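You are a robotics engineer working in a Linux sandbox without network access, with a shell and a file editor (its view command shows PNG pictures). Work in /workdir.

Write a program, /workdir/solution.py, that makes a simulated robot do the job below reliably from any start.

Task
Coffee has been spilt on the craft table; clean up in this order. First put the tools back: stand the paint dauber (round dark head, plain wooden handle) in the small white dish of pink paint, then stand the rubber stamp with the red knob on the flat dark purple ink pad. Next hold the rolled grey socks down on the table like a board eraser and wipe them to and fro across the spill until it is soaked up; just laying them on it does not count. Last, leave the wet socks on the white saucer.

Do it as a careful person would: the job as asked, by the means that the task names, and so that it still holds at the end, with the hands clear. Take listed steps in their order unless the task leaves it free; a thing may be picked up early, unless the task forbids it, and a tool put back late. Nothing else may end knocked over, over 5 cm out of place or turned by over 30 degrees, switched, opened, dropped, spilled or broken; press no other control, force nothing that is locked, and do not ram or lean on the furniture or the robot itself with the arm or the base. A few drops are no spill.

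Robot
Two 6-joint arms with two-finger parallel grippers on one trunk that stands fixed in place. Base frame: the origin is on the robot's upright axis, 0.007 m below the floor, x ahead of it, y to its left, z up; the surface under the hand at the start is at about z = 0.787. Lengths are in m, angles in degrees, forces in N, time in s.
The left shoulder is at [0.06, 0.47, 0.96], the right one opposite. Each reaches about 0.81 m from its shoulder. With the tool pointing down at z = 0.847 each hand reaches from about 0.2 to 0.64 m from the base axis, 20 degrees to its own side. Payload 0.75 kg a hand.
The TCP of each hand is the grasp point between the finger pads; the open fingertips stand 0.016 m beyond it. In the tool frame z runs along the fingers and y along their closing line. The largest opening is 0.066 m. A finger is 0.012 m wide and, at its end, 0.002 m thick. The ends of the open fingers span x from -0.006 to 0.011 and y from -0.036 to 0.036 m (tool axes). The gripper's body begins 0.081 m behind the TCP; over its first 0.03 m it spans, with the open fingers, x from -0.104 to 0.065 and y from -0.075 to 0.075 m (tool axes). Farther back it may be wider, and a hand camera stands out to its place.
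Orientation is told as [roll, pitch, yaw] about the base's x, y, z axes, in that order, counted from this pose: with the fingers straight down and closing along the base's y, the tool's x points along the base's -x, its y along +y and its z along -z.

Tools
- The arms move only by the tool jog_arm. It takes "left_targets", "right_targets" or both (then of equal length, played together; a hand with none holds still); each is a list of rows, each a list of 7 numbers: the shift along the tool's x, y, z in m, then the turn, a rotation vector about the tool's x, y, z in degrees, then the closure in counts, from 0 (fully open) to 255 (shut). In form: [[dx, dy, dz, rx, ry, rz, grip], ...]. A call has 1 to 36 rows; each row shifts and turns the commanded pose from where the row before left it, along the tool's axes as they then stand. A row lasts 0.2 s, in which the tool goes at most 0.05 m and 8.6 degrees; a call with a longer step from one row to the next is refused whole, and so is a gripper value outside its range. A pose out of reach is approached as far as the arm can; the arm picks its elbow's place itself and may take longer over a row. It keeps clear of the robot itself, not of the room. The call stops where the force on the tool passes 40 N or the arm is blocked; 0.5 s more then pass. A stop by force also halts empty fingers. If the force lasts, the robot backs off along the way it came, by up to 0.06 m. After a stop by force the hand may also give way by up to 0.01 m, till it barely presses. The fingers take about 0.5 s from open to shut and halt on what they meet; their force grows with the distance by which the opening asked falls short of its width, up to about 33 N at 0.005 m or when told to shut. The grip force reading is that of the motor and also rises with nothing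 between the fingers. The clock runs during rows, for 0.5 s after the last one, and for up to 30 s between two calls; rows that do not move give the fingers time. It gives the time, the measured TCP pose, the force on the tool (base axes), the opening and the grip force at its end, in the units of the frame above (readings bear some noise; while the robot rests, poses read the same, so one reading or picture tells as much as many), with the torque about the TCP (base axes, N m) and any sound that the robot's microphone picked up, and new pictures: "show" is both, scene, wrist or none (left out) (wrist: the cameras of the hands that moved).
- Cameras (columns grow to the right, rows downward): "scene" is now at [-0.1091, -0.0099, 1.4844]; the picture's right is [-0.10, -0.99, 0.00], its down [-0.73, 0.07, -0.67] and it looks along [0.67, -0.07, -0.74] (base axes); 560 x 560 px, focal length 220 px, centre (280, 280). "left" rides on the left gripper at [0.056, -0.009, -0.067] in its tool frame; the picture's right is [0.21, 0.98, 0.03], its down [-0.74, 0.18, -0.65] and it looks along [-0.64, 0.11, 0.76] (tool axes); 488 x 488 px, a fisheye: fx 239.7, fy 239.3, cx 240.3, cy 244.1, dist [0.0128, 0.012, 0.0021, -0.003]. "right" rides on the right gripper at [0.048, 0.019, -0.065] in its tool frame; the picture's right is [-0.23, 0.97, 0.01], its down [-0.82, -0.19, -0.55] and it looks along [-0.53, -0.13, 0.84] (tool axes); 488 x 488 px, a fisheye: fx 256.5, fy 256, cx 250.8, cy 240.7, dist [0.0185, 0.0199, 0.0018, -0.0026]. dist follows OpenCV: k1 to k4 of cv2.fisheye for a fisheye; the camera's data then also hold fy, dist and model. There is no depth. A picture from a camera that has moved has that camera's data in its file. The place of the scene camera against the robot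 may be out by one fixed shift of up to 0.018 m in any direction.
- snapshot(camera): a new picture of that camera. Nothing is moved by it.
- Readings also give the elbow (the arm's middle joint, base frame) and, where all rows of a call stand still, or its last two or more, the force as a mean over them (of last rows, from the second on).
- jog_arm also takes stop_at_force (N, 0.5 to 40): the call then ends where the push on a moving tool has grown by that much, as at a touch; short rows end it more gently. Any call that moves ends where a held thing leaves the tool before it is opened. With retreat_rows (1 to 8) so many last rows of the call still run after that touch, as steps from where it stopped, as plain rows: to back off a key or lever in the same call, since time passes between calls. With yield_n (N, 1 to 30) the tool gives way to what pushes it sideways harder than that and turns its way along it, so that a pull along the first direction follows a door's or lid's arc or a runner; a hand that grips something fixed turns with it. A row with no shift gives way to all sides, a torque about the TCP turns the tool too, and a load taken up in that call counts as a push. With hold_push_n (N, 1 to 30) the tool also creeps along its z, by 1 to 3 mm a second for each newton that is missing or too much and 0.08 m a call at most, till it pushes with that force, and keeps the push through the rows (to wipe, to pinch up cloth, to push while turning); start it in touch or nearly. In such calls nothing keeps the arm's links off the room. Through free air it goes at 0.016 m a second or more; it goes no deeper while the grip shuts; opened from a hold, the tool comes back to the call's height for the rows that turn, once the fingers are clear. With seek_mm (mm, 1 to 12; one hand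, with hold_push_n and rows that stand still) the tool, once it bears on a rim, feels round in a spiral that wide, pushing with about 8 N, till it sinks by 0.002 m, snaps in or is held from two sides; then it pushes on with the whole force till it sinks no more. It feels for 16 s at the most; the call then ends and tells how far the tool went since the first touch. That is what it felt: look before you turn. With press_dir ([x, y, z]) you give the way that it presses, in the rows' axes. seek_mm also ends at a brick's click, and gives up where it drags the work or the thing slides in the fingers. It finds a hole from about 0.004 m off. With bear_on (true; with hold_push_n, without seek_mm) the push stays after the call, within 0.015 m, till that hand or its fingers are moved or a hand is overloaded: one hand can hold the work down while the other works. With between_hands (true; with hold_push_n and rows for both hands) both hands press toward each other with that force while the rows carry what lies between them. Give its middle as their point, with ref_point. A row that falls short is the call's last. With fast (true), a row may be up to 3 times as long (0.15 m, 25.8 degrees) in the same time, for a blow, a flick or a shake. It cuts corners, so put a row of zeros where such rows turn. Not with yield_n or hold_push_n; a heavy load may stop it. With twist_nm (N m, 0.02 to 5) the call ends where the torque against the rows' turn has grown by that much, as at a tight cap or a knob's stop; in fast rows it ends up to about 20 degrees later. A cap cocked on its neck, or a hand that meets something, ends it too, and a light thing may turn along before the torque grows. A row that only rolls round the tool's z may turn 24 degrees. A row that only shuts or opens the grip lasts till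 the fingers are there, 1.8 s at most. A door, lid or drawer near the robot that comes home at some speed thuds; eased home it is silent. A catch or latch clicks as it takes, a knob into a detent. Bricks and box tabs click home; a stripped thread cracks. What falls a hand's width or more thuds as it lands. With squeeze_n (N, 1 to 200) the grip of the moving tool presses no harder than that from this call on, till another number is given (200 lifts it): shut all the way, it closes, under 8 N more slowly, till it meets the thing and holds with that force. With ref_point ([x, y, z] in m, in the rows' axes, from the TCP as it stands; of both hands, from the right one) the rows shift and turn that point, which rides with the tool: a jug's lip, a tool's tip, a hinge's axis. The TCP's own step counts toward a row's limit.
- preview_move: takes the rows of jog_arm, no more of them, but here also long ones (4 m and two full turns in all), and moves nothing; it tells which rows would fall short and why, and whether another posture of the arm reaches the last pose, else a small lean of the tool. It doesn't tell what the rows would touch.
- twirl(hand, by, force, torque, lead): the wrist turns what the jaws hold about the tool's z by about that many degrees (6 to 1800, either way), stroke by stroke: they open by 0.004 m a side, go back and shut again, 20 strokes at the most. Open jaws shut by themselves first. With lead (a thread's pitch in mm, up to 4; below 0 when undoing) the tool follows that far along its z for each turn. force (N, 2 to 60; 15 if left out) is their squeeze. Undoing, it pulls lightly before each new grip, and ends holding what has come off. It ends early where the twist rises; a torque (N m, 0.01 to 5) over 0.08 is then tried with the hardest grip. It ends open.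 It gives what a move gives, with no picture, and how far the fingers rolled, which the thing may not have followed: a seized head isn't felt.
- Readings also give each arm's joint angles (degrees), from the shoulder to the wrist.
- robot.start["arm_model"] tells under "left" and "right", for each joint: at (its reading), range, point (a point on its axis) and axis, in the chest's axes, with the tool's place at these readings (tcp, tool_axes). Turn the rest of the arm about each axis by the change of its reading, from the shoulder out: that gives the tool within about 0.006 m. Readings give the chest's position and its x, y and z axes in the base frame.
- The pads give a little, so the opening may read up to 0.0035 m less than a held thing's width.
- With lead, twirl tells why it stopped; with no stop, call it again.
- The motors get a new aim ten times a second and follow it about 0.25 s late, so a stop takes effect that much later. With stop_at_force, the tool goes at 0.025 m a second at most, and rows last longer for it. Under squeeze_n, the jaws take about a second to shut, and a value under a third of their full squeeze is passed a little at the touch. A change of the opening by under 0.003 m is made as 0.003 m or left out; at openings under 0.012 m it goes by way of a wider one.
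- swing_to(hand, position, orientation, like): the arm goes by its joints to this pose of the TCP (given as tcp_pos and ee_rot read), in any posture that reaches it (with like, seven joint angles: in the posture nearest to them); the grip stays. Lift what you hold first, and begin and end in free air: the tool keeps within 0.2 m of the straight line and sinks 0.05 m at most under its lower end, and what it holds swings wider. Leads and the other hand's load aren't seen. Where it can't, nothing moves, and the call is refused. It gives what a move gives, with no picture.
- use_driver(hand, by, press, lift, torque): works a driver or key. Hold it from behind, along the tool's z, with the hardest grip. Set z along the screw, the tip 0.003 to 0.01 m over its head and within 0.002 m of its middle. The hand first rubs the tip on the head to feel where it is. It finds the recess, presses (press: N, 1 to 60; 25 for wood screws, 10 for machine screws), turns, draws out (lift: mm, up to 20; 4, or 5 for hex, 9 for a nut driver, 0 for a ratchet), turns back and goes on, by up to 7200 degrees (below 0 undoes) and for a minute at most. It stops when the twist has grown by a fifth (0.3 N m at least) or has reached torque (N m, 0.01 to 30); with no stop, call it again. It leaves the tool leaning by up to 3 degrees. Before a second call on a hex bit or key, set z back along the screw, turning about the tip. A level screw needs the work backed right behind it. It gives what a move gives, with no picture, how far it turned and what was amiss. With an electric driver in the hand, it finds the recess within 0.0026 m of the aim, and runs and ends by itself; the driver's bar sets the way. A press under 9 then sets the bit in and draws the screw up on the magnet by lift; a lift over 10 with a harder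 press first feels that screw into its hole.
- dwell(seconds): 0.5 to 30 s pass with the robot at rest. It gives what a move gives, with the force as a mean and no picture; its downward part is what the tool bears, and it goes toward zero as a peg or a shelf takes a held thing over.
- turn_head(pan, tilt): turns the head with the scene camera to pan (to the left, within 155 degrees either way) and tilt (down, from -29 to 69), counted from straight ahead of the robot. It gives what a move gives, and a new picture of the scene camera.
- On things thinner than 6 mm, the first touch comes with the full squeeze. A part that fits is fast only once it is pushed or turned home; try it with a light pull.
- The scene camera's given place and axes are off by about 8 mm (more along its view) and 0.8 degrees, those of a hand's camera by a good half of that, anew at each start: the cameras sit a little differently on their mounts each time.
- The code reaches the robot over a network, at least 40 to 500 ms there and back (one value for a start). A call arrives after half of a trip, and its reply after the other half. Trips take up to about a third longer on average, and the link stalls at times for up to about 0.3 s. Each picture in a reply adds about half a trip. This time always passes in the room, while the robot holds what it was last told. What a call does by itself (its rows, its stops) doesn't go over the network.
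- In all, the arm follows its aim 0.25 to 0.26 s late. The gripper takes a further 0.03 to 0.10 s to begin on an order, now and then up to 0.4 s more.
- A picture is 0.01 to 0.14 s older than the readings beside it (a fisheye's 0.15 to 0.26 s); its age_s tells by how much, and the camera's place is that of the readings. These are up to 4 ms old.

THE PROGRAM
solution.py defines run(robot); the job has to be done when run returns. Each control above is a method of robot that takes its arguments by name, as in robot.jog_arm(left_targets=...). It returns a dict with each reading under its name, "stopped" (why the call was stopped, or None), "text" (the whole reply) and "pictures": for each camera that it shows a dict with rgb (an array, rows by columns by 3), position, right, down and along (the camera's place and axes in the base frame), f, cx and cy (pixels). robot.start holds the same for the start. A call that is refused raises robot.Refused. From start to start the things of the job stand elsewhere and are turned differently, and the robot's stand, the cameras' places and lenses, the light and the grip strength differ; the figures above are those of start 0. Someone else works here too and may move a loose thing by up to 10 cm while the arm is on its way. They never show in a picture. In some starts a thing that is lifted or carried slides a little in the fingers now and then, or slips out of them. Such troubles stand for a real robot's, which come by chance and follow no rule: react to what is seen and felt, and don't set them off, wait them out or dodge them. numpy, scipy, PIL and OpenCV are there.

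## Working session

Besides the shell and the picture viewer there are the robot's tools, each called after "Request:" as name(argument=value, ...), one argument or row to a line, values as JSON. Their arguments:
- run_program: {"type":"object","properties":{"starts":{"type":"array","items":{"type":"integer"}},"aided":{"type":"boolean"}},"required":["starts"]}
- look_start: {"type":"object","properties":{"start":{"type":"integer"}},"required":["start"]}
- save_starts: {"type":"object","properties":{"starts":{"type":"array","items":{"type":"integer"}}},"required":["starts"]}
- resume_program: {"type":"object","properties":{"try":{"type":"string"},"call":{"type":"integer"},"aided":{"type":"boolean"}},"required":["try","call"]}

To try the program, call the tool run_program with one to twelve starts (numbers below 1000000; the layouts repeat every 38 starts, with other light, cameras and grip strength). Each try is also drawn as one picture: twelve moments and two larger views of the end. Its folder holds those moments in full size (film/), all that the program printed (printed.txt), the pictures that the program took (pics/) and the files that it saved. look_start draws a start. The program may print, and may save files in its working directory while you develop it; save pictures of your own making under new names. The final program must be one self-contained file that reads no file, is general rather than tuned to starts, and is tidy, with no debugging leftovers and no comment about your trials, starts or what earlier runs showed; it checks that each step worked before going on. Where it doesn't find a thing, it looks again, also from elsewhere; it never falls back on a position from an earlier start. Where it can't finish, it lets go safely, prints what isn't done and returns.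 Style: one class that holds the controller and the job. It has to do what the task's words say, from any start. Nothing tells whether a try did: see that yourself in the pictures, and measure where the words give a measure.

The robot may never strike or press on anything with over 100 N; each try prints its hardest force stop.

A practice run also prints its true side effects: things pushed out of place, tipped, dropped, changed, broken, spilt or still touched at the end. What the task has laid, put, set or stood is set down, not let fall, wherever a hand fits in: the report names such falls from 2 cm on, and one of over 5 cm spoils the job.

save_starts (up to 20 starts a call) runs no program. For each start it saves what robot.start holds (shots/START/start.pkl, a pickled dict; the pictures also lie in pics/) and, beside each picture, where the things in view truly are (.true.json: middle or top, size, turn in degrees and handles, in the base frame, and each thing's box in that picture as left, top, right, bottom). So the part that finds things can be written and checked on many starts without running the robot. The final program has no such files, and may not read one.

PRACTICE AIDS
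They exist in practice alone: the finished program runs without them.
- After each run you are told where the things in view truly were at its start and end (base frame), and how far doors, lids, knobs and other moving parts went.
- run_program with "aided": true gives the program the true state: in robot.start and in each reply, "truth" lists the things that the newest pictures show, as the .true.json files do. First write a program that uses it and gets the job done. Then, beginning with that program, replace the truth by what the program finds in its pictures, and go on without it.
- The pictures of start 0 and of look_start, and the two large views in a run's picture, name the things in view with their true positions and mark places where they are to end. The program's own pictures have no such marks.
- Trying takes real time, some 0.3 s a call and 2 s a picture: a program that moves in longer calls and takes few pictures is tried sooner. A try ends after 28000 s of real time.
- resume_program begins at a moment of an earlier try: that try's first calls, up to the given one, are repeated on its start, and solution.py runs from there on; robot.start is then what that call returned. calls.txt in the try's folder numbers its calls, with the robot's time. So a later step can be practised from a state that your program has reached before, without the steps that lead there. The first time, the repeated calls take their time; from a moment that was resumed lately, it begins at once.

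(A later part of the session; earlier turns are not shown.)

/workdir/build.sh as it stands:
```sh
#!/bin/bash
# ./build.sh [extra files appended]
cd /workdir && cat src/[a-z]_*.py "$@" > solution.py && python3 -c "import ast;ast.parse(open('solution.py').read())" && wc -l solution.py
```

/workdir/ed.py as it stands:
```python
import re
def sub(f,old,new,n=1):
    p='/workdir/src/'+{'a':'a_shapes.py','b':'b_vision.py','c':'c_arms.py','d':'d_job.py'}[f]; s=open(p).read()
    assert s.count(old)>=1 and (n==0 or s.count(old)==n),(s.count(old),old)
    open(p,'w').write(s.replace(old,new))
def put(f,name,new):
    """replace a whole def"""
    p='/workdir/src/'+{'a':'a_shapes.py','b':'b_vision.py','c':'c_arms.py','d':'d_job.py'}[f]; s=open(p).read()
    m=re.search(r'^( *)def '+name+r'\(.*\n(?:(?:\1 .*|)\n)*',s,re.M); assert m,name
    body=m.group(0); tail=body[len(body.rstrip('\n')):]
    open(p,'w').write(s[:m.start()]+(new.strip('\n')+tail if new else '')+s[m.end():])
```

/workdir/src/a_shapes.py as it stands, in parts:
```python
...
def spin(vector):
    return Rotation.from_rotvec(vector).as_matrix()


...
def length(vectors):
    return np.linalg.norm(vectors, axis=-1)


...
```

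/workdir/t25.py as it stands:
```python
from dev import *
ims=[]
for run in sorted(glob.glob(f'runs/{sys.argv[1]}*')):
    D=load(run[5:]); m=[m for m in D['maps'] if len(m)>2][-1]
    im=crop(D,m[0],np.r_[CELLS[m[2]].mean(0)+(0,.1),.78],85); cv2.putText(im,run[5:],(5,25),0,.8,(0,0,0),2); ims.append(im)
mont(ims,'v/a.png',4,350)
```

```bash
cd /workdir && sed -n 1,400p src/d_job.py
```

```text
# ---------------------------------------------------------------- the controller and the job

RELAY_COST = 2.5
ATTEMPTS = 10
WIPE_MARGINS = (0.018, 0.011, 0.005, 0.0, -0.006)
OPEN, SHUT = 0, 255
ROWS_A_CALL = 36


class TableCleaner:
    """Drives the robot through the job. A step that fails raises RuntimeError and is tried anew after a fresh look."""

    def __init__(self, robot):
        self.robot = robot
        self.reading = robot.start
        self.arms = {hand: SimpleNamespace(grip=OPEN, bias=-SAG, mount=np.zeros(3)) for hand in SIDES}
        for hand in SIDES:
            self.take_up_pose(hand)
        self.gains = {}
        self.things = {}
        self.lost = set(SHAPES)
        self.misses = {name: [] for name in SHAPES}
        self.shifts = {}
        self.held = None
        self.handled, self.at_home = set(), set()
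        self.wet, self.spill, self.clutter, self.free = np.zeros((4, *CELLS.shape[:2]), bool)
        self.wiping_begun = False
        self.wiping_rounds = dict.fromkeys(SIDES, 0)

    # ------------------------------------------------------------ moving

    def tcp(self, hand):
        return np.array(self.reading[f"{hand}_tcp_pos"]), turn("xyz", self.reading[f"{hand}_ee_rot"]) @ DOWN

    def pose(self, hand):
        return np.r_[self.tcp(hand)[0], self.arms[hand].goal[3:]]

    def opening(self, hand):
        return self.reading[f"{hand}_opening"]

    def holds(self, hand):
        return self.held is not None and self.held.hand == hand

    def take_up_pose(self, hand):
        """Go on from where the arm is read to be, which is its command at the start and after a stop."""
        arm = self.arms[hand]
        tcp, tool = self.tcp(hand)
        heading = wrap(bearing(tool[:, 1]) - 90 - bearing(tcp - SHOULDERS[hand])) + bearing(tcp - SHOULDERS[hand])
        fingers = tool[:, 2] @ turn("z", heading)
        arm.goal = np.r_[tcp, heading, np.degrees(np.arctan2(fingers[0], -fingers[2]))]
        arm.aim, arm.play = (tcp, tool), np.zeros(3)

    def rows_to(self, hand, pose):
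        arm = self.arms[hand]
        old_tcp, tool = arm.aim
        arm.aim = with_lead(hand, within_wrist_range(hand, pose), arm.bias + FRICTION * arm.play)
        shift, rotation = arm.aim[0] - old_tcp, spin_of(tool.T @ arm.aim[1])
        count = int(max(length(shift) / 0.049, np.degrees(length(rotation)) / 8.5)) + 1
        return [[*(shift / count @ tool @ spin(rotation * row / count)).tolist(), *np.degrees(rotation / count).tolist(), arm.grip]
                for row in range(count)]

    def jog(self, hand, rows, show="none"):
        while rows:
            batch, rows = rows[:ROWS_A_CALL], rows[ROWS_A_CALL:]
            self.reading = self.robot.jog_arm(**{f"{hand}_targets": batch}, show="none" if rows else show)
            stopped = self.reading["stopped"] or ("out of reach" in self.reading["text"] and "the arm could not take a pose")
            if stopped:
                self.take_up_pose(hand)
            if self.holds(hand) and self.opening(hand) < SHAPES[self.held.name].grip_width[0]:
                self.let_go()
                raise RuntimeError("it slipped out of the fingers")
            if stopped or not rows and length(self.tcp(hand)[0] - self.arms[hand].aim[0]) > 0.045:
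                raise RuntimeError(stopped or "the hand was held up on its way")
        return self.reading.get("pictures")

    def rest(self, hand, rows, show="none"):
        return self.jog(hand, [[0, 0, 0, 0, 0, 0, self.arms[hand].grip]] * rows, show)

    def follow(self, hand, start, poses, show="none"):
        """Play one pose a row, with each joint's command led by its friction in the way that it turns."""
        arm = self.arms[hand]
        rows = []
        for pose, turned in zip(poses, np.diff(arm_angles(hand, np.array([start, *poses])), axis=0)):
            arm.play = np.clip(arm.play + np.clip(turned / 0.1, -1, 1), -1, 1)
            rows += self.rows_to(hand, pose)
        arm.goal = np.array(poses[-1])
        return self.jog(hand, rows + [[0, 0, 0, 0, 0, 0, arm.grip]] * (0 if show == "none" else 2), show)

    def travel(self, hand, poses, show):
        """Follow poses through free air, and learn from where the arm comes to rest."""
        pictures = self.follow(hand, self.pose(hand), poses, show)
        missing = arm_angles(hand, poses[-1]) - arm_angles(hand, self.pose(hand))
        self.arms[hand].bias = np.clip(self.arms[hand].bias + 0.7 * missing, -SAG - 1.2, -SAG + 1.2)
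        return pictures

    def move(self, hand, *goals, stride=0.02, show="none"):
        stops = [self.pose(hand), *goals]
        return self.travel(hand, np.vstack([eased(hand, a, b, stride) for a, b in zip(stops, stops[1:])]), show)

    @staticmethod
    def check_reach(hand, pose):
        if length(wrist_of(hand, pose)) > LONGEST_STRETCH - 0.002:
            raise RuntimeError("the place is further off than planned")

    def lower_to_touch(self, hand, pose):
        """Come down on `pose` in small steps until the held thing bears; friction stalls the arm too, but only briefly."""
        self.check_reach(hand, pose)
        arm, gap = self.arms[hand], SHAPES[self.held.name].carry_gap - 0.008
        self.follow(hand, self.pose(hand), eased(hand, self.pose(hand), pose + gap * RISE, 0.01))
        stalls = 0
        for rise in np.arange(gap - 0.004, -0.035, -0.004):
            before = self.pose(hand)[2]
            self.follow(hand, arm.goal, [pose + (rise + 0.002) * RISE, pose + rise * RISE])
            height, push = self.pose(hand)[2], self.reading[f"{hand}_ft_force"][2]
            stalls = stalls + 1 if before - height < 0.002 else 0
            if stalls and push > 14 or height - arm.goal[2] > 0.0045 and stalls >= (1 if height < pose[2] + 0.004 else 3):
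                return
        raise RuntimeError("nothing bore it where it was to be set down")

    def set_grip(self, hand, grip):
        self.arms[hand].grip = grip
        self.rest(hand, 3)

    def let_go(self):
        """Open the holding hand; the thing is next looked for where the hand had it."""
        hand, thing = self.held.hand, self.held_thing()
        self.enter(hand, thing)
        self.held = None
        self.set_grip(hand, OPEN)

    def park(self, hand):
        """Take an empty hand up and out of the scene camera's way."""
        arm = self.arms[hand]
        goal = np.array([0.33, SHOULDERS[hand][1], 1.05, 0, 0])
        if arm.grip == SHUT:
            self.set_grip(hand, OPEN)
        if length(arm.goal - goal) > 0.01:
            pose = self.pose(hand)
            self.move(hand, drawn_back(pose, max(ROUGH_TABLE_Z + 0.15 - pose[2], 0)), goal, stride=0.03)
        if arm.grip != OPEN:
            self.set_grip(hand, OPEN)

    def carry(self, goal, show="none"):
        """Take the held thing to a pose low over the table, round tall things where that saves lifting it over them."""
        hand, name = self.held.hand, self.held.name
        start, shift = self.pose(hand), self.shift(hand, goal)
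        tops = ROUGH_TABLE_Z + shift[2] + SHAPES[name].carry_gap + ndimage.maximum_filter(self.heights(name), 9)
        load = np.vstack(body_of(self.held))
        routes = []
        for bulge in (0, -0.04, -0.08, -0.12, 0.04, 0.08, 0.12):
            way = np.vstack([start, eased(hand, start, goal, 0.016, bulge)])
            points = np.concatenate([hand_points(way, self.opening(hand)).reshape(len(way), -1, 3),
                                     way[:, None, :3] + load @ tool_axes(way).swapaxes(1, 2)], 1)
            needed = way[:, 2] + (lookup(tops, points - shift) - points[..., 2]).max(1)
            needed[[0, -1]] = np.maximum(needed, way[:, 2])[[0, -1]]
            rows_apart = np.abs(np.subtract.outer(range(len(way)), range(len(way))))
            way[:, 2] = (needed - CLIMB * np.maximum(rows_apart - 1, 0)).max(1)
            unfit = ramp(wrist_bend(hand, way)[:, 0], 0.16, -0.5) + ramp(length(wrist_of(hand, way)), LONGEST_STRETCH, 0.62)
            routes.append((way[:, 2].mean() + 0.03 * edge_risk(way).mean() + 0.05 * abs(bulge) + 3 * unfit.max(), way))
        way = min(routes, key=lambda route: route[0])[1]
        if way[0, 2] > start[2] + 0.004:
            self.move(hand, way[0], stride=0.012)
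        descent = eased(hand, way[-1], goal, 0.012) if way[-1, 2] > goal[2] + 0.001 else way[:0]
        return self.travel(hand, np.vstack([way[1:], descent]), show)

    # ------------------------------------------------------------ looking

    def shift(self, hand, place):
        """What to add to a place on the scene camera's map to get the place at which a hand finds it."""
        if not self.shifts:
            return np.zeros(3)
        weights = [(1 if by == hand else 0.1) / (0.05 + length(at[:2] - place[:2])) ** 2 for (by, _), (at, _) in self.shifts.items()]
        return np.average([shift for _, shift in self.shifts.values()], axis=0, weights=weights)

    def held_thing(self):
        tcp, tool = self.tcp(self.held.hand)
        return thing_at(self.held.name, tcp + tool @ self.held.foot, tool @ self.held.axes)

    def hold(self, hand, thing):
        """Note how a thing sits in the hand, and with which tilt and on which point (its sole) it is to be set down."""
        tcp, tool = self.tcp(hand)
        tilt, lean = upright_tilt(thing, tool)
        sole, corners = thing.foot, np.vstack(body_of(thing))
        if lean > SELF_RIGHTING + 4:
            tilt, sole = self.pose(hand)[4], at_height(corners.mean(0), corners[:, 2].min())
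        self.held = thing_at(thing.name, (thing.foot - tcp) @ tool, tool.T @ thing.axes)
        vars(self.held).update(hand=hand, tilt=tilt, sole=(sole - tcp) @ tool, stands=sole is thing.foot)

    def enter(self, hand, thing):
        """Put a thing on the map, as a hand has found it."""
        foot = thing.foot - self.shift(hand, thing.foot)
        upright = thing_at(thing.name, at_height(foot, ROUGH_TABLE_Z), turn("z", bearing(thing.axes[:, 0])))
        self.things[thing.name] = thing_at(thing.name, foot, thing.axes) if has_fallen(thing) else upright
        self.lost.discard(thing.name)

    def view(self, camera, pictures=None):
        """A camera's picture, ready for finding things, with the robot itself blanked out."""
        picture = (pictures or self.robot.snapshot(camera=camera)["pictures"])[camera]
        if camera not in self.gains:
            self.gains[camera] = white_balance(np.asarray(picture["rgb"], np.uint8))
        if camera == "scene":
            view = make_view(picture, self.gains[camera], 0)
            parts = [part for hand in SIDES for part in arm_parts(hand, self.reading[f"{hand}_elbow"], *self.tcp(hand))]
            hide_before_table(view)
            view.hidden |= silhouette(view, parts + (body_of(self.held_thing()) if self.held else []), 7)
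        else:
            tcp, tool = self.tcp(camera)
            view = make_view(picture, self.gains[camera], tool @ self.arms[camera].mount)
            finger = np.vstack([FINGER, FINGER_ROOT]) + (0, self.opening(camera) / 2, 0)
            view.hidden |= silhouette(view, [tcp + finger * (1, side, 1) @ tool.T for side in (1, -1)], 2)
        view.hidden |= meet_level(view, view.rays, STAND_TOP)[..., 0] < STAND_EDGE
        return view

    def calibrate(self, hand):
        """Find the hand camera's true place and its colour cast, with the open fingers seen against the room."""
        pictures = self.robot.start["pictures"]
        picture = pictures[hand] if hand in pictures else self.robot.snapshot(camera=hand)["pictures"][hand]
        self.gains[hand] = white_balance(np.asarray(picture["rgb"], np.uint8))
        mount, contrast = mount_error(picture, *self.tcp(hand))
        if contrast > 0.3:
            self.arms[hand].mount = mount

    def level_of(self, name):
        return ROUGH_TABLE_Z + (SHAPES[SHAPES[name].home].seat if name in self.at_home else 0)

    def update_things(self, view):
        """Enter what the scene camera shows in the map; tell for each thing if it is there, moved, gone or hidden."""
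        states = {name: "gone" for name in SHAPES if not self.held or name != self.held.name}
        for look in (self.confirm, self.seek):
            for name in [name for name, state in states.items() if state == "gone"]:
                states[name] = look(view, name)
                if states[name] != "gone" and name in self.at_home:
                    hide_behind(view, self.things[name], SHAPES[name].home, 1)
                elif states[name] != "gone":
                    view.hidden |= silhouette(view, body_of(self.things[name]), 1)
        return states

    def confirm(self, view, name):
        if name in self.lost:
            return "gone"
        old = thing_at(name, at_height(self.things[name].foot, self.level_of(name)), self.things[name].axes)
        hidden = view.hidden[silhouette(view, [point_of(old, part) for part in SHAPES[name].coloured])]
        if hidden.sum() >= 0.4 * hidden.size or has_fallen(old):
            return "hidden"
        thing = fit(view, old)
        if thing.match < GOOD_MATCH or length(thing.foot - old.foot) > (0.04 if name in self.at_home else 0.02):
            return "gone"
        self.things[name] = thing
        return "there"

    def seek(self, view, name):
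        """Look for a thing about its last place, or anywhere if it has none; what stands in it hides much of it."""
        allowed = sum((around(miss, 0.03) for miss in self.misses[name]), np.zeros(self.free.shape)) < 2
        expected, least_in_view = None, 0.6
        if name in self.things:
            allowed &= around(self.things[name].foot, 0.17) & (distance_from(self.free) < SHAPES[name].extent + 0.02)
            for guest in (guest for guest in self.at_home - self.lost if SHAPES[guest].home == name):
                expected = thing_at(name, at_height(self.things[guest].foot, ROUGH_TABLE_Z), self.things[name].axes)
                least_in_view = 0.3
        thing = find(view, name, self.level_of(name), allowed, expected)
        if not thing or thing.in_view < least_in_view or thing.match < SURE_MATCH or not lookup(allowed, thing.foot[None])[0]:
            return "gone"
        self.things[name] = thing
        self.lost.discard(name)
        return "moved"

    def update_table(self, view):
        """Map where the table is wet, free or cluttered; what is hidden stays as it was last seen."""
        seen = from_above(view, np.ones(view.hidden.shape), ROUGH_TABLE_Z) > 0.99
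        coffee, bare = (from_above(view, mask, ROUGH_TABLE_Z) > 0.5 for mask in (view.masks["coffee"], view.bare))
        if not self.wiping_begun:
            self.spill = ndimage.binary_fill_holes(largest_patch(ndimage.binary_opening(coffee | self.wet & ~seen, iterations=2)))
        self.wet = np.where(seen, coffee, self.wet) & (distance_from(self.spill) < 0.025)
        self.clutter = ndimage.binary_opening(np.where(seen, ~bare, self.clutter), iterations=2) & ~self.spill
        self.free = ndimage.binary_closing(np.where(seen, bare, self.free))

    def draw_aside(self, hand):
        """Hold a thing out of the scene camera's way, over a free part of the table on its hand's side."""
        middle = CELLS[self.spill].mean(0)[1] if self.spill.any() else 0
        self.carry(self.resting_pose((0.4, middle + 0.29 * SIDES[hand])) + SHAPES[self.held.name].carry_gap * RISE)

    def survey(self):
        """Clear the view and map the table; things that are not found are searched for from elsewhere."""
        for hand in sorted(SIDES, key=self.holds):
            self.draw_aside(hand) if self.holds(hand) else self.park(hand)
        for pan in (None, None, 0, -25, 15):
            view = self.view("scene", None if pan is None else self.robot.turn_head(pan=pan, tilt=50)["pictures"])
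            self.lost |= {name for name, state in self.update_things(view).items() if state == "gone"}
            self.update_table(view)
            if len(self.things) == len(SHAPES) and self.spill.any():
                break
        for name in sorted(self.lost):
            self.search_with_hands(name)
        self.at_home = {name for name in self.at_home if self.is_over_home(name)}

    def is_over_home(self, name):
        home = SHAPES[name].home
        if self.lost & {name, home} or has_fallen(self.things[name]):
            return False
        return length((self.things[name].foot - self.things[home].foot)[:2]) < SHAPES[home].leeway + 0.01

    def search_with_hands(self, name):
        """Look down on the table from place after place, beginning where the thing was last seen."""
        def look_at(place, radius, beyond):
            view = self.view(hand, self.move(hand, lookout(hand, place, beyond), stride=0.03, show="wrist"))
            thing = find_any_way_up(view, name, ROUGH_TABLE_Z + self.shift(hand, place)[2], around(place, radius))
            return thing if thing and thing.match > GOOD_MATCH else None

        last = self.things[name].foot[:2] if name in self.things else np.array([0.42, -0.1])
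        places = [np.array([x, y]) for x in (0.33, 0.52) for y in np.arange(-0.6, 0.5, 0.15)]
        for place in [last, *sorted(places, key=lambda place: length(place - last))[:6 if name in self.things else None]]:
            hand = other_hand(self.held.hand) if self.held else nearer_hand(place)
            if not self.held:
                self.park(other_hand(hand))
            elif hand != nearer_hand(place):
                continue
            glimpse = look_at(place, 0.2, -0.02)
            found = glimpse and look_at(point_of(glimpse, SHAPES[name].centre), 0.08, 0.05)
            if found and found.in_view > 0.7:
                self.enter(hand, found)
                break
        else:
            self.things.pop(name, None)
        for hand in SIDES:
            if not self.holds(hand):
                self.park(hand)

    def place_of(self, name):
        if name in self.lost:
            raise LookupError(f"the {name} was not found")
        return self.things[name]

    def check_unmoved(self, pictures):
        """Make sure that the plan still fits the table; the names of the things that are seen in their places."""
        states = self.update_things(self.view("scene", pictures))
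        for name, state in states.items():
            if state == "moved":
                raise RuntimeError(f"the {name} has moved")
        return {name for name, state in states.items() if state == "there"}

    def sight(self, hand, view, name, unmoved):
        """Find a mapped thing with a hand's camera, and note how far off the map is there."""
        mapped = self.place_of(name)
        shift = self.shift(hand, mapped.foot)
        expected = thing_at(name, mapped.foot + shift, mapped.axes)
        thing = find_any_way_up(view, name, ROUGH_TABLE_Z + shift[2], around(expected.foot, 0.1), expected)
        if not thing or thing.match < GOOD_MATCH or has_fallen(thing) and name not in self.handled:
            self.misses[name].append(mapped.foot)
            self.lost.add(name)
            raise RuntimeError(f"the hand's camera does not show the {name} where it was expected")
        surprise = length(thing.foot - expected.foot)
        doubted_before = any(length(miss - mapped.foot) < 0.01 for miss in self.misses[name])
        if has_fallen(mapped) or has_fallen(thing):
            self.enter(hand, thing)
            if thing.axes[:, 2] @ mapped.axes[:, 2] < 0.92 or surprise > 0.035:
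                raise RuntimeError(f"the {name} lies differently than was thought")
        elif self.shifts and surprise < 0.035 or name in unmoved or doubted_before:
            self.shifts[hand, name] = mapped.foot, thing.foot - mapped.foot
        else:
            self.misses[name].append(mapped.foot)
            raise RuntimeError(f"the {name} may have moved")
        return thing

    def sight_again(self, view, thing):
        again = refit(view, thing)
        if again.match < (FAIR_MATCH if has_fallen(thing) else GOOD_MATCH) or length(again.foot - thing.foot) > 0.035:
            raise RuntimeError(f"the {thing.name} is no longer where it was")
        return again

    def check_hold(self, view):
        """See if the held tool has slid in the fingers; like colours behind it can blur its outline, so doubt a small gain."""
        before = fit(view, self.held_thing(), stages=())
        now = fit(view, before)
        if now.match > min(CLEAN_MATCH, max(before.match + 0.12, GOOD_MATCH)):
            self.hold(self.held.hand, now)

    # ------------------------------------------------------------ planning

    def heights(self, *without):
        """How high things stand on each cell of the map."""
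        heights = 0.035 * self.clutter
        heights[CELLS[..., 0] + self.shift(None, np.array([STAND_EDGE, 0]))[0] < STAND_EDGE] = STAND_TOP - ROUGH_TABLE_Z
        for name, thing in self.things.items():
            for part in body_of(thing) if name not in without else []:
                heights = np.maximum(heights, footprint(part) * (part[:, 2].max() - ROUGH_TABLE_Z))
        return heights

    def room(self, *without):
        """The distance from each point over the table to the nearest thing."""
        return ndimage.distance_transform_edt(self.heights(*without)[..., None] <= np.arange(0, 0.15, CELL)) * CELL

    def grips(self, hand, name, feet, tilts, room, along=None):
        """For each foot and tilt, the cost of the best heading and its pose; `along` fixes the heading's line."""
        feet = np.atleast_2d(feet)
        shift = self.shift(hand, feet.mean(0))
        outward = bearing(feet - SHOULDERS[hand])[:, None, None]
        twists = np.arange(-75, 76, 15) if along is None else wrap(along + np.array([0, 180]) - outward)
        poses = grip_poses(name, feet[:, None, None] + shift, outward + twists, np.array(tilts)[:, None])
```

```bash
cd /workdir && sed -n 401,900p src/d_job.py; python t25.py 016
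```

```text
        costs = grip_costs(hand, poses, room, shift)
        return costs.min(-1), np.take_along_axis(poses, costs.argmin(-1)[..., None, None], -2)[..., 0, :]

    def wet_beyond(self, hand, tilts):
        """For each tilt, the wet cells that the socks cannot reach in that hand."""
        reach = PLANNED_STRETCH + 0.015 + HAND * np.sin(np.radians(tilts))
        return length(CELLS[self.wet] - SHOULDERS[hand][:2]) > np.atleast_1d(reach)[:, None]

    def home_grips(self, hand, name, tilts, room):
        home = SHAPES[name].home
        costs, poses = self.grips(hand, name, self.place_of(home).foot + SHAPES[home].seat * UP, tilts, room)
        if name == "socks" and self.may_wipe(other_hand(hand)):
            costs = costs + 20 * (self.wet_beyond(hand, tilts).any(1) | (not self.may_wipe(hand) and not self.is_soaked_up()))
        return costs[0], poses[0]

    def free_spots(self, name, wanted):
        """Spots among the wanted cells on which a thing can wait, and a penalty for each: crowded, wet or near the edge."""
        space = distance_from(~self.free | (self.heights(name) > 0)) - (0.03 if name in TOOLS else 0.04)
        penalties = 8 * ramp(space, 0.04, 0.005) ** 2 + NEVER * (space < 0.005) + edge_risk(CELLS)
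        if name in TOOLS:
            penalties += 5 * ramp(distance_from(self.wet), 0.05, 0.02) + 2 * edge_risk(CELLS) + ramp(space, 0.08, 0.03)
        wanted = wanted & (np.indices(wanted.shape) % 4 == 0).all(0)
        return at_height(CELLS[wanted], ROUGH_TABLE_Z), penalties[wanted]

    def resting_pose(self, near):
        """The pose that sets the held thing on a free spot close to `near`."""
        hand, name = self.held.hand, self.held.name
        spots, penalties = self.free_spots(name, around(np.array(near), 0.25))
        shift = self.shift(hand, np.array(near))
        poses = self.easiest_poses(spots + shift)
        penalties = penalties + np.abs(poses[:, 3] - bearing(spots + shift - SHOULDERS[hand])) / 15
        return poses[np.argmin(penalties + grip_costs(hand, poses, self.room(name), shift) + 25 * length(spots[:, :2] - near))]

    def relay_grips(self, hand, name, tilts, room):
        """For each tilt, the best free spot at which the other hand can take the thing over: cost and pose."""
        spots, penalties = self.free_spots(name, (np.abs(CELLS[..., 1]) < 0.22) & (CELLS[..., 0] < 0.6))
        usable = penalties < penalties.min() + 12
        spots, along = spots[usable], None if SHAPES[name].is_round else 90
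        taker, few_tilts = other_hand(hand), np.arange(5, SHAPES[name].most_tilt + 1, 10)
        home = SHAPES[name].home
        onward = self.grips(taker, name, spots, few_tilts, room, along)[0]
        onward = onward + self.grips(taker, name, self.place_of(home).foot + SHAPES[home].seat * UP, few_tilts, room)[0]
        costs, poses = self.grips(hand, name, spots, tilts, room, along)
        costs = costs + (RELAY_COST + penalties[usable] + onward.min(1))[:, None]
        if name == "socks" and self.may_wipe(hand):
            costs = costs + 5 * (self.wet_beyond(hand, tilts) & self.wet_beyond(taker, 20)).any(1)
        return costs.min(0), poses[costs.argmin(0), np.arange(len(tilts))]

    def errand_options(self, hand, thing):
        """Grips on a standing thing, each with what the whole errand then costs."""
        form = SHAPES[thing.name]
        room, tilts = self.room(thing.name, form.home), np.arange(0, form.most_tilt + 1, 5)
        costs, poses = self.grips(hand, thing.name, thing.foot, tilts, room, None if form.is_round else bearing(thing.axes[:, 0]))
        fair = costs[0] < min(costs.min() + 8, NEVER)
        if fair.any():
            onward = [plan(hand, thing.name, tilts[fair], room)[0] for plan in (self.home_grips, self.relay_grips)]
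            yield from zip(costs[0, fair] + np.min(onward, 0), poses[0, fair])

    def righting_options(self, hand, thing):
        """Grips on a fallen tool, with their costs; those with which it can only be laid elsewhere cost more."""
        shift, outward = self.shift(hand, thing.foot), bearing(thing.foot - SHOULDERS[hand])
        thing, room = thing_at(thing.name, thing.foot + shift, thing.axes), self.room(thing.name)
        for end, askew, tilt in product((0, 180), (0, -35, 35, -50, 50), range(-35, 41, 5)):
            pose = grip_on(thing, outward + wrap(bearing(thing.axes[:, 2]) + end + askew - outward), tilt)
            lean = upright_tilt(thing, tool_axes(pose))[1]
            cost = grip_costs(hand, pose, room, shift, SHAPES[thing.name].grip_width[1] + NARROW_PLAY)
            yield cost + (0.15 * lean if lean <= SELF_RIGHTING else 10 + abs(askew) / 5), pose

    def plan_pick(self, name):
        """The hand and the pose with which the thing is best taken."""
        thing = self.place_of(name)
        options = self.righting_options if has_fallen(thing) else self.errand_options
        cost, pose, hand = min(((*option, hand) for hand in SIDES for option in options(hand, thing)),
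                               key=lambda option: option[0], default=(NEVER, None, None))
        if cost >= NEVER:
            raise LookupError("no way was found to reach it or its place")
        return hand, pose

    def plan_strokes(self, margin):
        """Lines of poses that wipe what this hand can reach, keeping the socks `margin` away from other things."""
        hand = self.held.hand
        shift = self.shift(hand, CELLS[self.spill].mean(0))

        def poses_at(places):
            return self.easiest_poses(at_height(places, ROUGH_TABLE_Z) + shift)

        near = distance_from(self.wet) < 0.09
        poses = poses_at(CELLS[near])
        standing = self.heights("socks") > 0
        gaps = distance_from(standing) - distance_from(~standing)
        socks = poses[:, None, :3] + np.vstack(body_of(self.held)) @ tool_axes(poses).swapaxes(1, 2)
        hand_room = lookup(self.room("socks"), hand_points(poses, self.opening(hand)) - shift + 0.003 * UP).min((1, 2))
        allowed = near.copy()
        allowed[near] = (strain(hand, poses) < NEVER) & (lookup(gaps, socks - shift).min(1) > margin) & (hand_room > 0.01)
        if not allowed.any():
            return []
        distance, nearest = ndimage.distance_transform_edt(~allowed, CELL, return_indices=True)
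        wet = self.wet & (distance < 0.045)
        groups, count = ndimage.label(distance_from(wet) < 0.025)
        strokes = []
        for group in range(1, count + 1):
            line = wiping_lanes(CELLS[wet & (groups == group)], (SHOULDERS[hand] - shift)[:2])
            cells = tuple(np.clip(np.round((line - ZONE_LOW) / CELL).astype(int), 0, np.array(wet.shape) - 1).T)
            line = np.where(allowed[cells][:, None], line, CELLS[nearest[0][cells], nearest[1][cells]])
            pieces = np.split(line, 1 + np.flatnonzero(length(np.diff(line, axis=0)) > 0.045))
            strokes += [poses_at(piece) for piece in pieces if length(np.ptp(piece, axis=0)) > 0.015]
        return strokes

    def holding_poses(self, places, headings):
        """The poses in which the held thing rests on the given places."""
        poses = np.stack(np.broadcast_arrays(*np.moveaxis(places, -1, 0), headings, self.held.tilt), -1)
        poses[..., :3] -= tool_axes(poses) @ self.held.sole
        return poses

    def easiest_poses(self, places):
        """Holding poses that head straight out from the shoulder, or as little aside as the wrist needs."""
        hand, places = self.held.hand, places[:, None]
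        twists = np.arange(0 if self.held.stands else 70, 136, 5)
        poses = self.holding_poses(places, bearing(places - SHOULDERS[hand]) + SIDES[hand] * twists)
        return poses[np.arange(len(poses)), np.argmin(strain(hand, poses) + twists / 80, 1)]

    # ------------------------------------------------------------ the steps

    def approach(self, hand, name, pose):
        self.park(other_hand(hand))
        pictures = self.move(hand, pose + 0.04 * RISE, pose, stride=0.03, show="both")
        return self.sight(hand, self.view(hand, pictures), name, self.check_unmoved(pictures))

    def pick(self, name):
        """Steer the fingers round a thing by the hand's camera and take it."""
        form = SHAPES[name]
        if not self.shifts:
            hand = nearer_hand(self.place_of(name).foot)
            self.approach(hand, name, lookout(hand, self.place_of(name).foot))
        hand, pose = self.plan_pick(name)
        thing = self.approach(hand, name, drawn_back(pose, 0.08))

        def goal_at(rise):
            goal = grip_on(thing, *pose[3:])
            goal[2] = max(goal[2], ROUGH_TABLE_Z + self.shift(hand, goal)[2] + 0.003)
            return drawn_back(goal, rise)

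        self.check_reach(hand, goal_at(0))
        self.handled.add(name)
        for rise, tolerance in ((0.04, 0.005), (0.028 if has_fallen(thing) else 0, 0.004 if name in TOOLS else 0.012)):
            for _ in range(4):
                thing = self.sight_again(self.view(hand, self.move(hand, goal_at(rise), stride=0.012, show="wrist")), thing)
                if length((goal_at(rise) - self.pose(hand))[:3] * (1, 1, 0.7)) < tolerance:
                    break
        if has_fallen(thing):
            self.set_grip(hand, round(SHUT * (1 - (form.grip_width[1] + NARROW_PLAY) / (2 * OPEN_HALF))))
            self.follow(hand, self.pose(hand), eased(hand, self.pose(hand), goal_at(0), 0.006))
            self.follow(hand, goal_at(0), [goal_at(0) + np.clip(goal_at(0) - self.pose(hand), -0.007, 0.007)])
        off_middle = self.tcp(hand)[0] - goal_at(0)[:3]
        self.set_grip(hand, SHUT)
        if not form.grip_width[0] < self.opening(hand) < form.grip_width[1]:
            raise RuntimeError("the fingers did not close on it")
        closing_line = self.tcp(hand)[1][:, 1]
        self.hold(hand, thing_at(name, thing.foot + closing_line * (off_middle @ closing_line), thing.axes))

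    def set_down(self, pose):
        """Lower the held thing until it bears, open the hand and draw it back; the pictures from there."""
        hand = self.held.hand
        self.lower_to_touch(hand, pose)
        self.follow(hand, self.pose(hand), [self.pose(hand)])
        self.let_go()
        return self.move(hand, drawn_back(self.pose(hand), 0.07), stride=0.012, show="wrist")

    def put_at(self, place, heading):
        hand, name = self.held.hand, self.held.name
        pictures = self.carry(self.holding_poses(place, heading) + SHAPES[name].carry_gap * RISE, show="both")
        self.check_unmoved(pictures)
        if name in TOOLS and self.held.stands:
            self.check_hold(self.view(hand, pictures))
        self.set_down(self.holding_poses(place, heading))

    def put_by(self):
        """Set the held thing on a free spot in easy reach, upright if the grip allows it."""
        shoulder = SHOULDERS[self.held.hand][:2]
        pose = self.resting_pose(shoulder + 0.48 * unit(self.pose(self.held.hand)[:2] - shoulder))
        self.put_at(pose[:3] + tool_axes(pose) @ self.held.sole, pose[3])

    def deliver(self):
        """Set the held thing down in its place, or else where it can be taken anew by a hand that gets it there."""
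        hand, name = self.held.hand, self.held.name
        form, room = SHAPES[name], self.room(name, SHAPES[name].home)
        (home_cost, home_pose), (relay_cost, relay_pose) = (plan(hand, name, np.array([self.held.tilt]), room)
                                                            for plan in (self.home_grips, self.relay_grips))
        if has_fallen(self.held_thing()) or min(home_cost[0], relay_cost[0]) >= NEVER:
            return self.put_by()
        goes_home = home_cost[0] <= relay_cost[0]
        pose = home_pose[0] if goes_home else relay_pose[0]
        foot, heading = pose[:3] + tool_axes(pose) @ PINCH - form.grip_height * UP, pose[3]
        if goes_home and name in TOOLS:
            self.stand_at_home(foot, heading)
        else:
            self.put_at(foot, heading)
        if goes_home:
            self.at_home.add(name)
            self.things[name].foot = self.things[form.home].foot

    def stand_at_home(self, foot, heading):
        """Stand the held tool on the middle of its seat, as the hand's camera shows both, and see that it stays so."""
        hand, name = self.held.hand, self.held.name
        home = SHAPES[name].home
        pictures = self.carry(drawn_back(self.holding_poses(foot, heading), 0.02) + 0.022 * RISE, show="both")
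        unmoved, view = self.check_unmoved(pictures), self.view(hand, pictures)
        self.check_hold(view)
        hide_behind(view, self.held_thing(), home, 5)
        seat = self.sight(hand, view, home, unmoved)
        foot = point_of(seat, SHAPES[home].seat * UP)
        pose = self.holding_poses(foot, heading)
        self.check_reach(hand, pose)
        self.move(hand, pose + 0.032 * RISE, stride=0.012)
        view = self.view(hand, self.set_down(pose))
        tool = self.sight_again(view, thing_at(name, foot, np.eye(3)))
        hide_behind(view, tool, home, 3)
        if lean_of(tool) > 18 or length((tool.foot - self.sight_again(view, seat).foot)[:2]) > SHAPES[home].leeway:
            raise RuntimeError(f"it does not stand well on the {home}")

    def is_soaked_up(self):
        return self.wiping_begun and self.wet.sum() <= 0.015 * self.spill.sum()

    def may_wipe(self, hand):
        return self.wet.sum() > 1 and self.wiping_rounds[hand] < len(WIPE_MARGINS)

    def wipe(self):
        """Rub the held socks over the wet places, look, and go over what is left."""
        hand = self.held.hand
        while self.may_wipe(hand):
            strokes = self.plan_strokes(WIPE_MARGINS[self.wiping_rounds[hand]])
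            for stroke in strokes:
                self.check_unmoved(self.carry(stroke[0] + SHAPES["socks"].carry_gap * RISE, show="scene"))
                self.wiping_begun = True
                self.lower_to_touch(hand, stroke[0])
                lowest = self.pose(hand)[2] - 0.006
                for piece in np.array_split(stroke, len(stroke) // 24 + 1):
                    piece[:, :2] -= WIPE_SPLAY * unit(piece[:, :2] - SHOULDERS[hand][:2])
                    piece[:, 2] = max(self.pose(hand)[2], lowest) - WIPE_PRESS
                    self.follow(hand, self.arms[hand].goal, piece)
            self.wiping_rounds[hand] += 1
            if strokes:
                self.survey()

    def work(self):
        """Do the first thing that is not yet done, over and over, each time from a fresh look at the table."""
        name, attempts = ERRANDS[0], dict.fromkeys(ERRANDS, 0)
        while attempts[name] < ATTEMPTS:
            try:
                self.survey()
                if len(self.at_home) == len(ERRANDS):
                    return
                if not self.held:
                    name = next(name for name in ERRANDS if name not in self.at_home)
                    self.pick(name)
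                if name == "socks":
                    self.wipe()
                self.deliver()
            except (RuntimeError, self.robot.Refused) as setback:
                print(f"{name}: {setback}")
            except LookupError as dead_end:
                print(f"{name}: {dead_end}")
                attempts[name] += ATTEMPTS // 3
            attempts[name] += 1

    def clear_hands(self):
        """Set down whatever is still held, on a free spot or else straight below, and take both hands away."""
        def set_down_here():
            self.set_down(self.pose(self.held.hand) - SHAPES[self.held.name].carry_gap * RISE)

        for release in (self.put_by, set_down_here, set_down_here, self.let_go):
            with suppress(RuntimeError, self.robot.Refused):
                if self.held:
                    release()
        for hand in SIDES:
            with suppress(RuntimeError, self.robot.Refused):
                self.park(hand)

    def run(self):
        for hand in SIDES:
            self.calibrate(hand)
        self.work()
        self.clear_hands()
        undone = [f"the {name} not on the {SHAPES[name].home}" for name in ERRANDS if name not in self.at_home]
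        undone += [] if self.is_soaked_up() else ["the coffee not soaked up"]
        print("Not done: " + "; ".join(undone) if undone else "Done.")


def run(robot):
    TableCleaner(robot).run()
```

View /workdir/v/a.png

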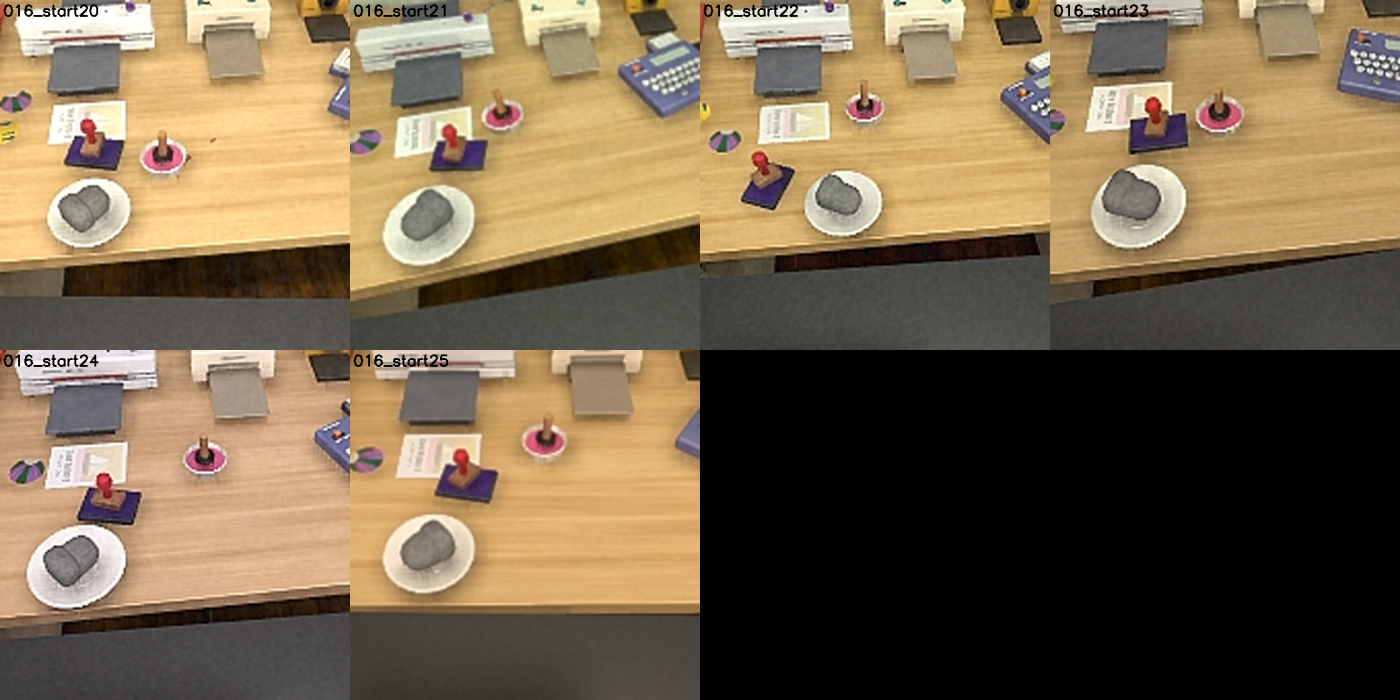

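```bash
cd /workdir && cat debug_tail.py; echo ------; cat exp3.py; echo ------; cat summ.py; ls runs | tail -12; awk 'length>130{print FILENAME": "FNR": "length}' src/*.py
```

```text
# ================= development only
def run(robot):
    import pickle, time, traceback
    np.set_printoptions(precision=3, suppress=True, linewidth=220)
    TN = {'dauber':'paint dauber','stamp':'rubber stamp','socks':'rolled socks','dish':'dish of pink paint','pad':'ink pad','saucer':'saucer'}
    out = open('trace.txt', 'w'); log = []; truth = {}; depth = [0]; maps = []
    def say(*a): print(' ' * depth[0], *a, file=out, flush=True)
    def note(r, what):
        for t in r.get('truth', []):
            if not (t['name'] == 'rubber stamp' and t['centre'][1] < -.6): truth[t['name']] = t
        log.append(dict(what=what, r={k: v for k, v in r.items() if k not in ('pictures', 'truth')}, truth=dict(truth),
                        pics={c: {k: v for k, v in p.items() if k != 'rgb'} for c, p in (r.get('pictures') or {}).items()}))
    class Proxy:
        start = robot.start; Refused = robot.Refused
        def __getattr__(s, n):
            def call(**kw):
                r = getattr(robot, n)(**kw); note(r, n)
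                extra = [l for l in r['text'].split('\n') if not l.startswith(('left_','right_','chest','head','time','right joints','left joints','stops so far','stopped in'))]
                if n != 'snapshot' and (r['stopped'] or extra): say('!!', len(log) - 1, n, r['stopped'], extra)
                return r
            return call
    note(robot.start, 'start')
    job = TableCleaner(Proxy())
    def fmt(x):
        if isinstance(x, SimpleNamespace) and hasattr(x, 'foot'):
            t = truth.get(TN[x.name]); e = ''
            if t: e = f" err {((x.foot - [*t['centre'][:2], t['foot_top_z'][0]]) * 1000).round()} truetilt {t['tilt']}"
            return f"<{x.name} {x.foot} m{x.match:.2f} v{x.in_view:.2f} lean {lean_of(x):.0f} yaw {bearing(x.axes[:, 0]):.0f}{e}>"
        if isinstance(x, (SimpleNamespace, dict)): return '.'
        if isinstance(x, np.ndarray): return str(x) if x.size < 7 else f'arr{x.shape}'
        if isinstance(x, (list, tuple)): return '(' + ' '.join(map(fmt, x)) + ')'
        return str(x)
    def trace(name, enter):
        f = getattr(job, name)
        def g(*a, **k):
            if enter: say(f"#{len(log) - 1} t{job.reading['time']} > {name}", *map(fmt, a))
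            depth[0] += 1
            try: r = f(*a, **k)
            except Exception as e: say('xx', name, repr(e)); raise
            finally: depth[0] -= 1
            if name == 'follow':
                h = a[0]; arm = job.arms[h]
                say(f"#{len(log) - 1} {h[0]} to {arm.goal} miss {((job.pose(h) - arm.goal)[:3] * 1000).round(1)} play {arm.play.round(1)} bias {arm.bias.round(2)} F{length(np.array(job.reading[h + '_ft_force'])):.0f} op {job.opening(h)}")
            elif name == 'update_things':
                say(f"#{len(log) - 1} scene", *[f"{n[:3]}:{s}" + (f"{job.things[n].match:.2f}" if s in ('there', 'moved') else '') for n, s in r.items()]); [say('    ', fmt(job.things[n])) for n, s in r.items() if s == 'moved']
            elif name == 'update_table':
                say('wet', job.wet.sum(), 'of', job.spill.sum()); maps.append((len(log) - 1, job.wet, job.spill, job.clutter, job.free, dict(job.things)))
            elif name == 'plan_strokes':
                say('strokes', fmt(r)); maps.append((len(log) - 1, [s.copy() for s in r]))
            elif name == 'check_hold': say(f'#{len(log) - 1} held', fmt(job.held_thing()), 'tilt', round(job.held.tilt), job.held.foot)
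            elif not enter: say(f"#{len(log) - 1} {name} =", fmt(r))
            return r
        setattr(job, name, g)
    for n in 'survey pick deliver wipe lower_to_touch let_go set_grip search_with_hands put_by'.split():
        if hasattr(job, n): trace(n, True)
    for n in 'follow update_things update_table sight sight_again plan_pick plan_strokes check_hold'.split(): trace(n, False)
    try:
        globals().get('EXPERIMENT', lambda j, say, truth: j.run())(job, say, truth)
    except Exception:
        traceback.print_exc(); say(traceback.format_exc())
    finally:
        say('mounts', {h: a.mount for h, a in job.arms.items()}, 'cpu', time.process_time(), 'time', job.reading['time'])
        pickle.dump(dict(log=log, maps=maps, gains=job.gains, mounts={h: a.mount for h, a in job.arms.items()}), open('log.pkl', 'wb'))
------


def EXPERIMENT(job, say, truth):
    rng = np.random.default_rng(int(abs(job.robot.start['left_tcp_pos'][0]) * 1e4))
    carry, todo = job.carry, {'dauber', 'stamp'}
    def bad_carry(goal, show='none'):
        if job.held.name not in todo: return carry(goal, show)
        todo.discard(job.held.name); h = job.held.hand; arm = job.arms[h]
        mid = job.resting_pose((job.pose(h)[:2] + goal[:2]) / 2) + 0.025 * RISE
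        carry(mid)
        for _ in range(200):
            p = mid + (0, 0, -0.02, rng.uniform(-130, 130), rng.choice([-60, 60]))
            if strain(h, p) < NEVER and -45 < p[4] < 65: break
            mid[:2] -= 0.002 * unit(mid[:2] - SHOULDERS[h][:2])
        job.move(h, p + 0.04 * RISE, p)
        say('TOPPLE', p)
        held, job.held = job.held, None
        job.set_grip(h, OPEN); job.move(h, p + 0.08 * RISE, mid + 0.06 * RISE)
        job.held = held
        job.set_grip(h, SHUT)
    job.carry = bad_carry
    pick = job.pick
    def no_socks(name):
        if name == 'socks': raise StopIteration
        pick(name)
    job.pick = no_socks
    try: job.run()
    except StopIteration: print('tools done')
------
from dev import *
import re,os
for run in sorted(glob.glob(f'/workdir/runs/{sys.argv[1]}*'),key=lambda r:(r.split('_')[0],int(r.split('start')[1]))):
    D=pickle.load(open(run+'/log.pkl','rb')); T=open(run+'/trace.txt').read()
    low={}
    for n,m in re.findall(r'sight\w* = <(\w+) .*? m([\d.]+)',T): low[n[:3]]=min(low.get(n[:3],9),float(m))
    sl={}
    for n,m in re.findall(r'(\w\w\w):(?:there|moved)([\d.]+)',T): sl[n]=min(sl.get(n,9),float(m))
    o=f"{os.path.basename(run)} t{D['log'][-1]['r'].get('time') or D['log'][-2]['r'].get('time')} picks {''.join(x[:2]+' ' for x in re.findall(r'> pick (.+)',T))}wet {[int(x) for x in re.findall(r'wet (.+) of',T) if int(x)<700]} Fmax {max(map(int,re.findall(r' F([0-9]+) op',T)))} lowhand { {k:v for k,v in low.items() if v<.85} } lowscene { {k:v for k,v in sl.items() if v<.75} } gone {re.findall(r'(...):gone',T)}"
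    tr=D['log'][-1]['truth']
    if tr:
        first={}
        for e in D['log']:
            for k,v in e['truth'].items(): first.setdefault(k,v)
        C=lambda t,n:np.array(t[TN[n]]['centre'][:2])
        o+=' off '+str([int(length(C(tr,n)-C(tr,SHAPES[n].home))*1000) for n in ERRANDS])+' pushed '+str({k:int(length(np.subtract(v['centre'],first[k]['centre']))*1000) for k,v in tr.items() if k in('dish of pink paint','ink pad','saucer','label maker') and length(np.subtract(v['centre'],first[k]['centre']))>.0025})
    print(o)
    L=[re.sub(r'RuntimeError|; the commanded pose.*?one|\(the readings are.*?\)','',l.strip())[:130] for l in T.split('\n') if re.match(r' *(!!|Traceback)| {2}xx',l) and "None ['stops so far" not in l]
    for l in L[:6]: print('    ',l)
    if len(L)>6: print('     ...',len(L))
014_start44
014_start5
015_start0
015_start3
015_start46
015_start5
016_start20
016_start21
016_start22
016_start23
016_start24
016_start25
src/d_job.py: 61: 131
src/d_job.py: 174: 133
```

```bash
cd /workdir && cp -r src src_v3 && python - <<'EOF'
from ed import *
sub('d','''        return [[*(shift / count @ tool @ spin(rotation * row / count)).tolist(), *np.degrees(rotation / count).tolist(), arm.grip]
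                for row in range(count)]
''','''        shift, rotation = shift / count @ tool, rotation / count
        return [[*(shift @ spin(row * rotation)).tolist(), *np.degrees(rotation).tolist(), arm.grip] for row in range(count)]
''')
sub('d','''        weights = [(1 if by == hand else 0.1) / (0.05 + length(at[:2] - place[:2])) ** 2 for (by, _), (at, _) in self.shifts.items()]
''','''        weights = [(1 if by == hand else 0.1) / (0.05 + length(at[:2] - place[:2])) ** 2
                   for (by, _), (at, _) in self.shifts.items()]
''')
EOF
python - <<'EOF'
import ast,re,glob
src=''.join(open(f).read() for f in sorted(glob.glob('/workdir/src/*.py')))
tree=ast.parse(src)
names=set()
for n in ast.walk(tree):
    if isinstance(n,(ast.FunctionDef,ast.ClassDef)): names.add(n.name)
    if isinstance(n,ast.Name) and isinstance(n.ctx,ast.Store): names.add(n.id)
    if isinstance(n,ast.Attribute) and isinstance(n.ctx,ast.Store): names.add(n.attr)
    if isinstance(n,ast.arg): names.add(n.arg)
    if isinstance(n,(ast.Import,ast.ImportFrom)):
        for a in n.names: names.add(a.asname or a.name)
print('used once:',[n for n in names if len(re.findall(r'\b'+n+r'\b',src))<2])
for f in ast.walk(tree):
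    if isinstance(f,ast.FunctionDef):
        st={n.id for n in ast.walk(f) if isinstance(n,ast.Name) and isinstance(n.ctx,ast.Store)}|{a.arg for a in f.args.args}
        ld={n.id for n in ast.walk(f) if isinstance(n,ast.Name) and isinstance(n.ctx,ast.Load)}
        if st-ld-{'_'}: print(f.name,st-ld-{'_'})
EOF
./build.sh debug_tail.py exp3.py
```

```text
used once: ['__init__']
sight_again {'self'}
1507 solution.py
```

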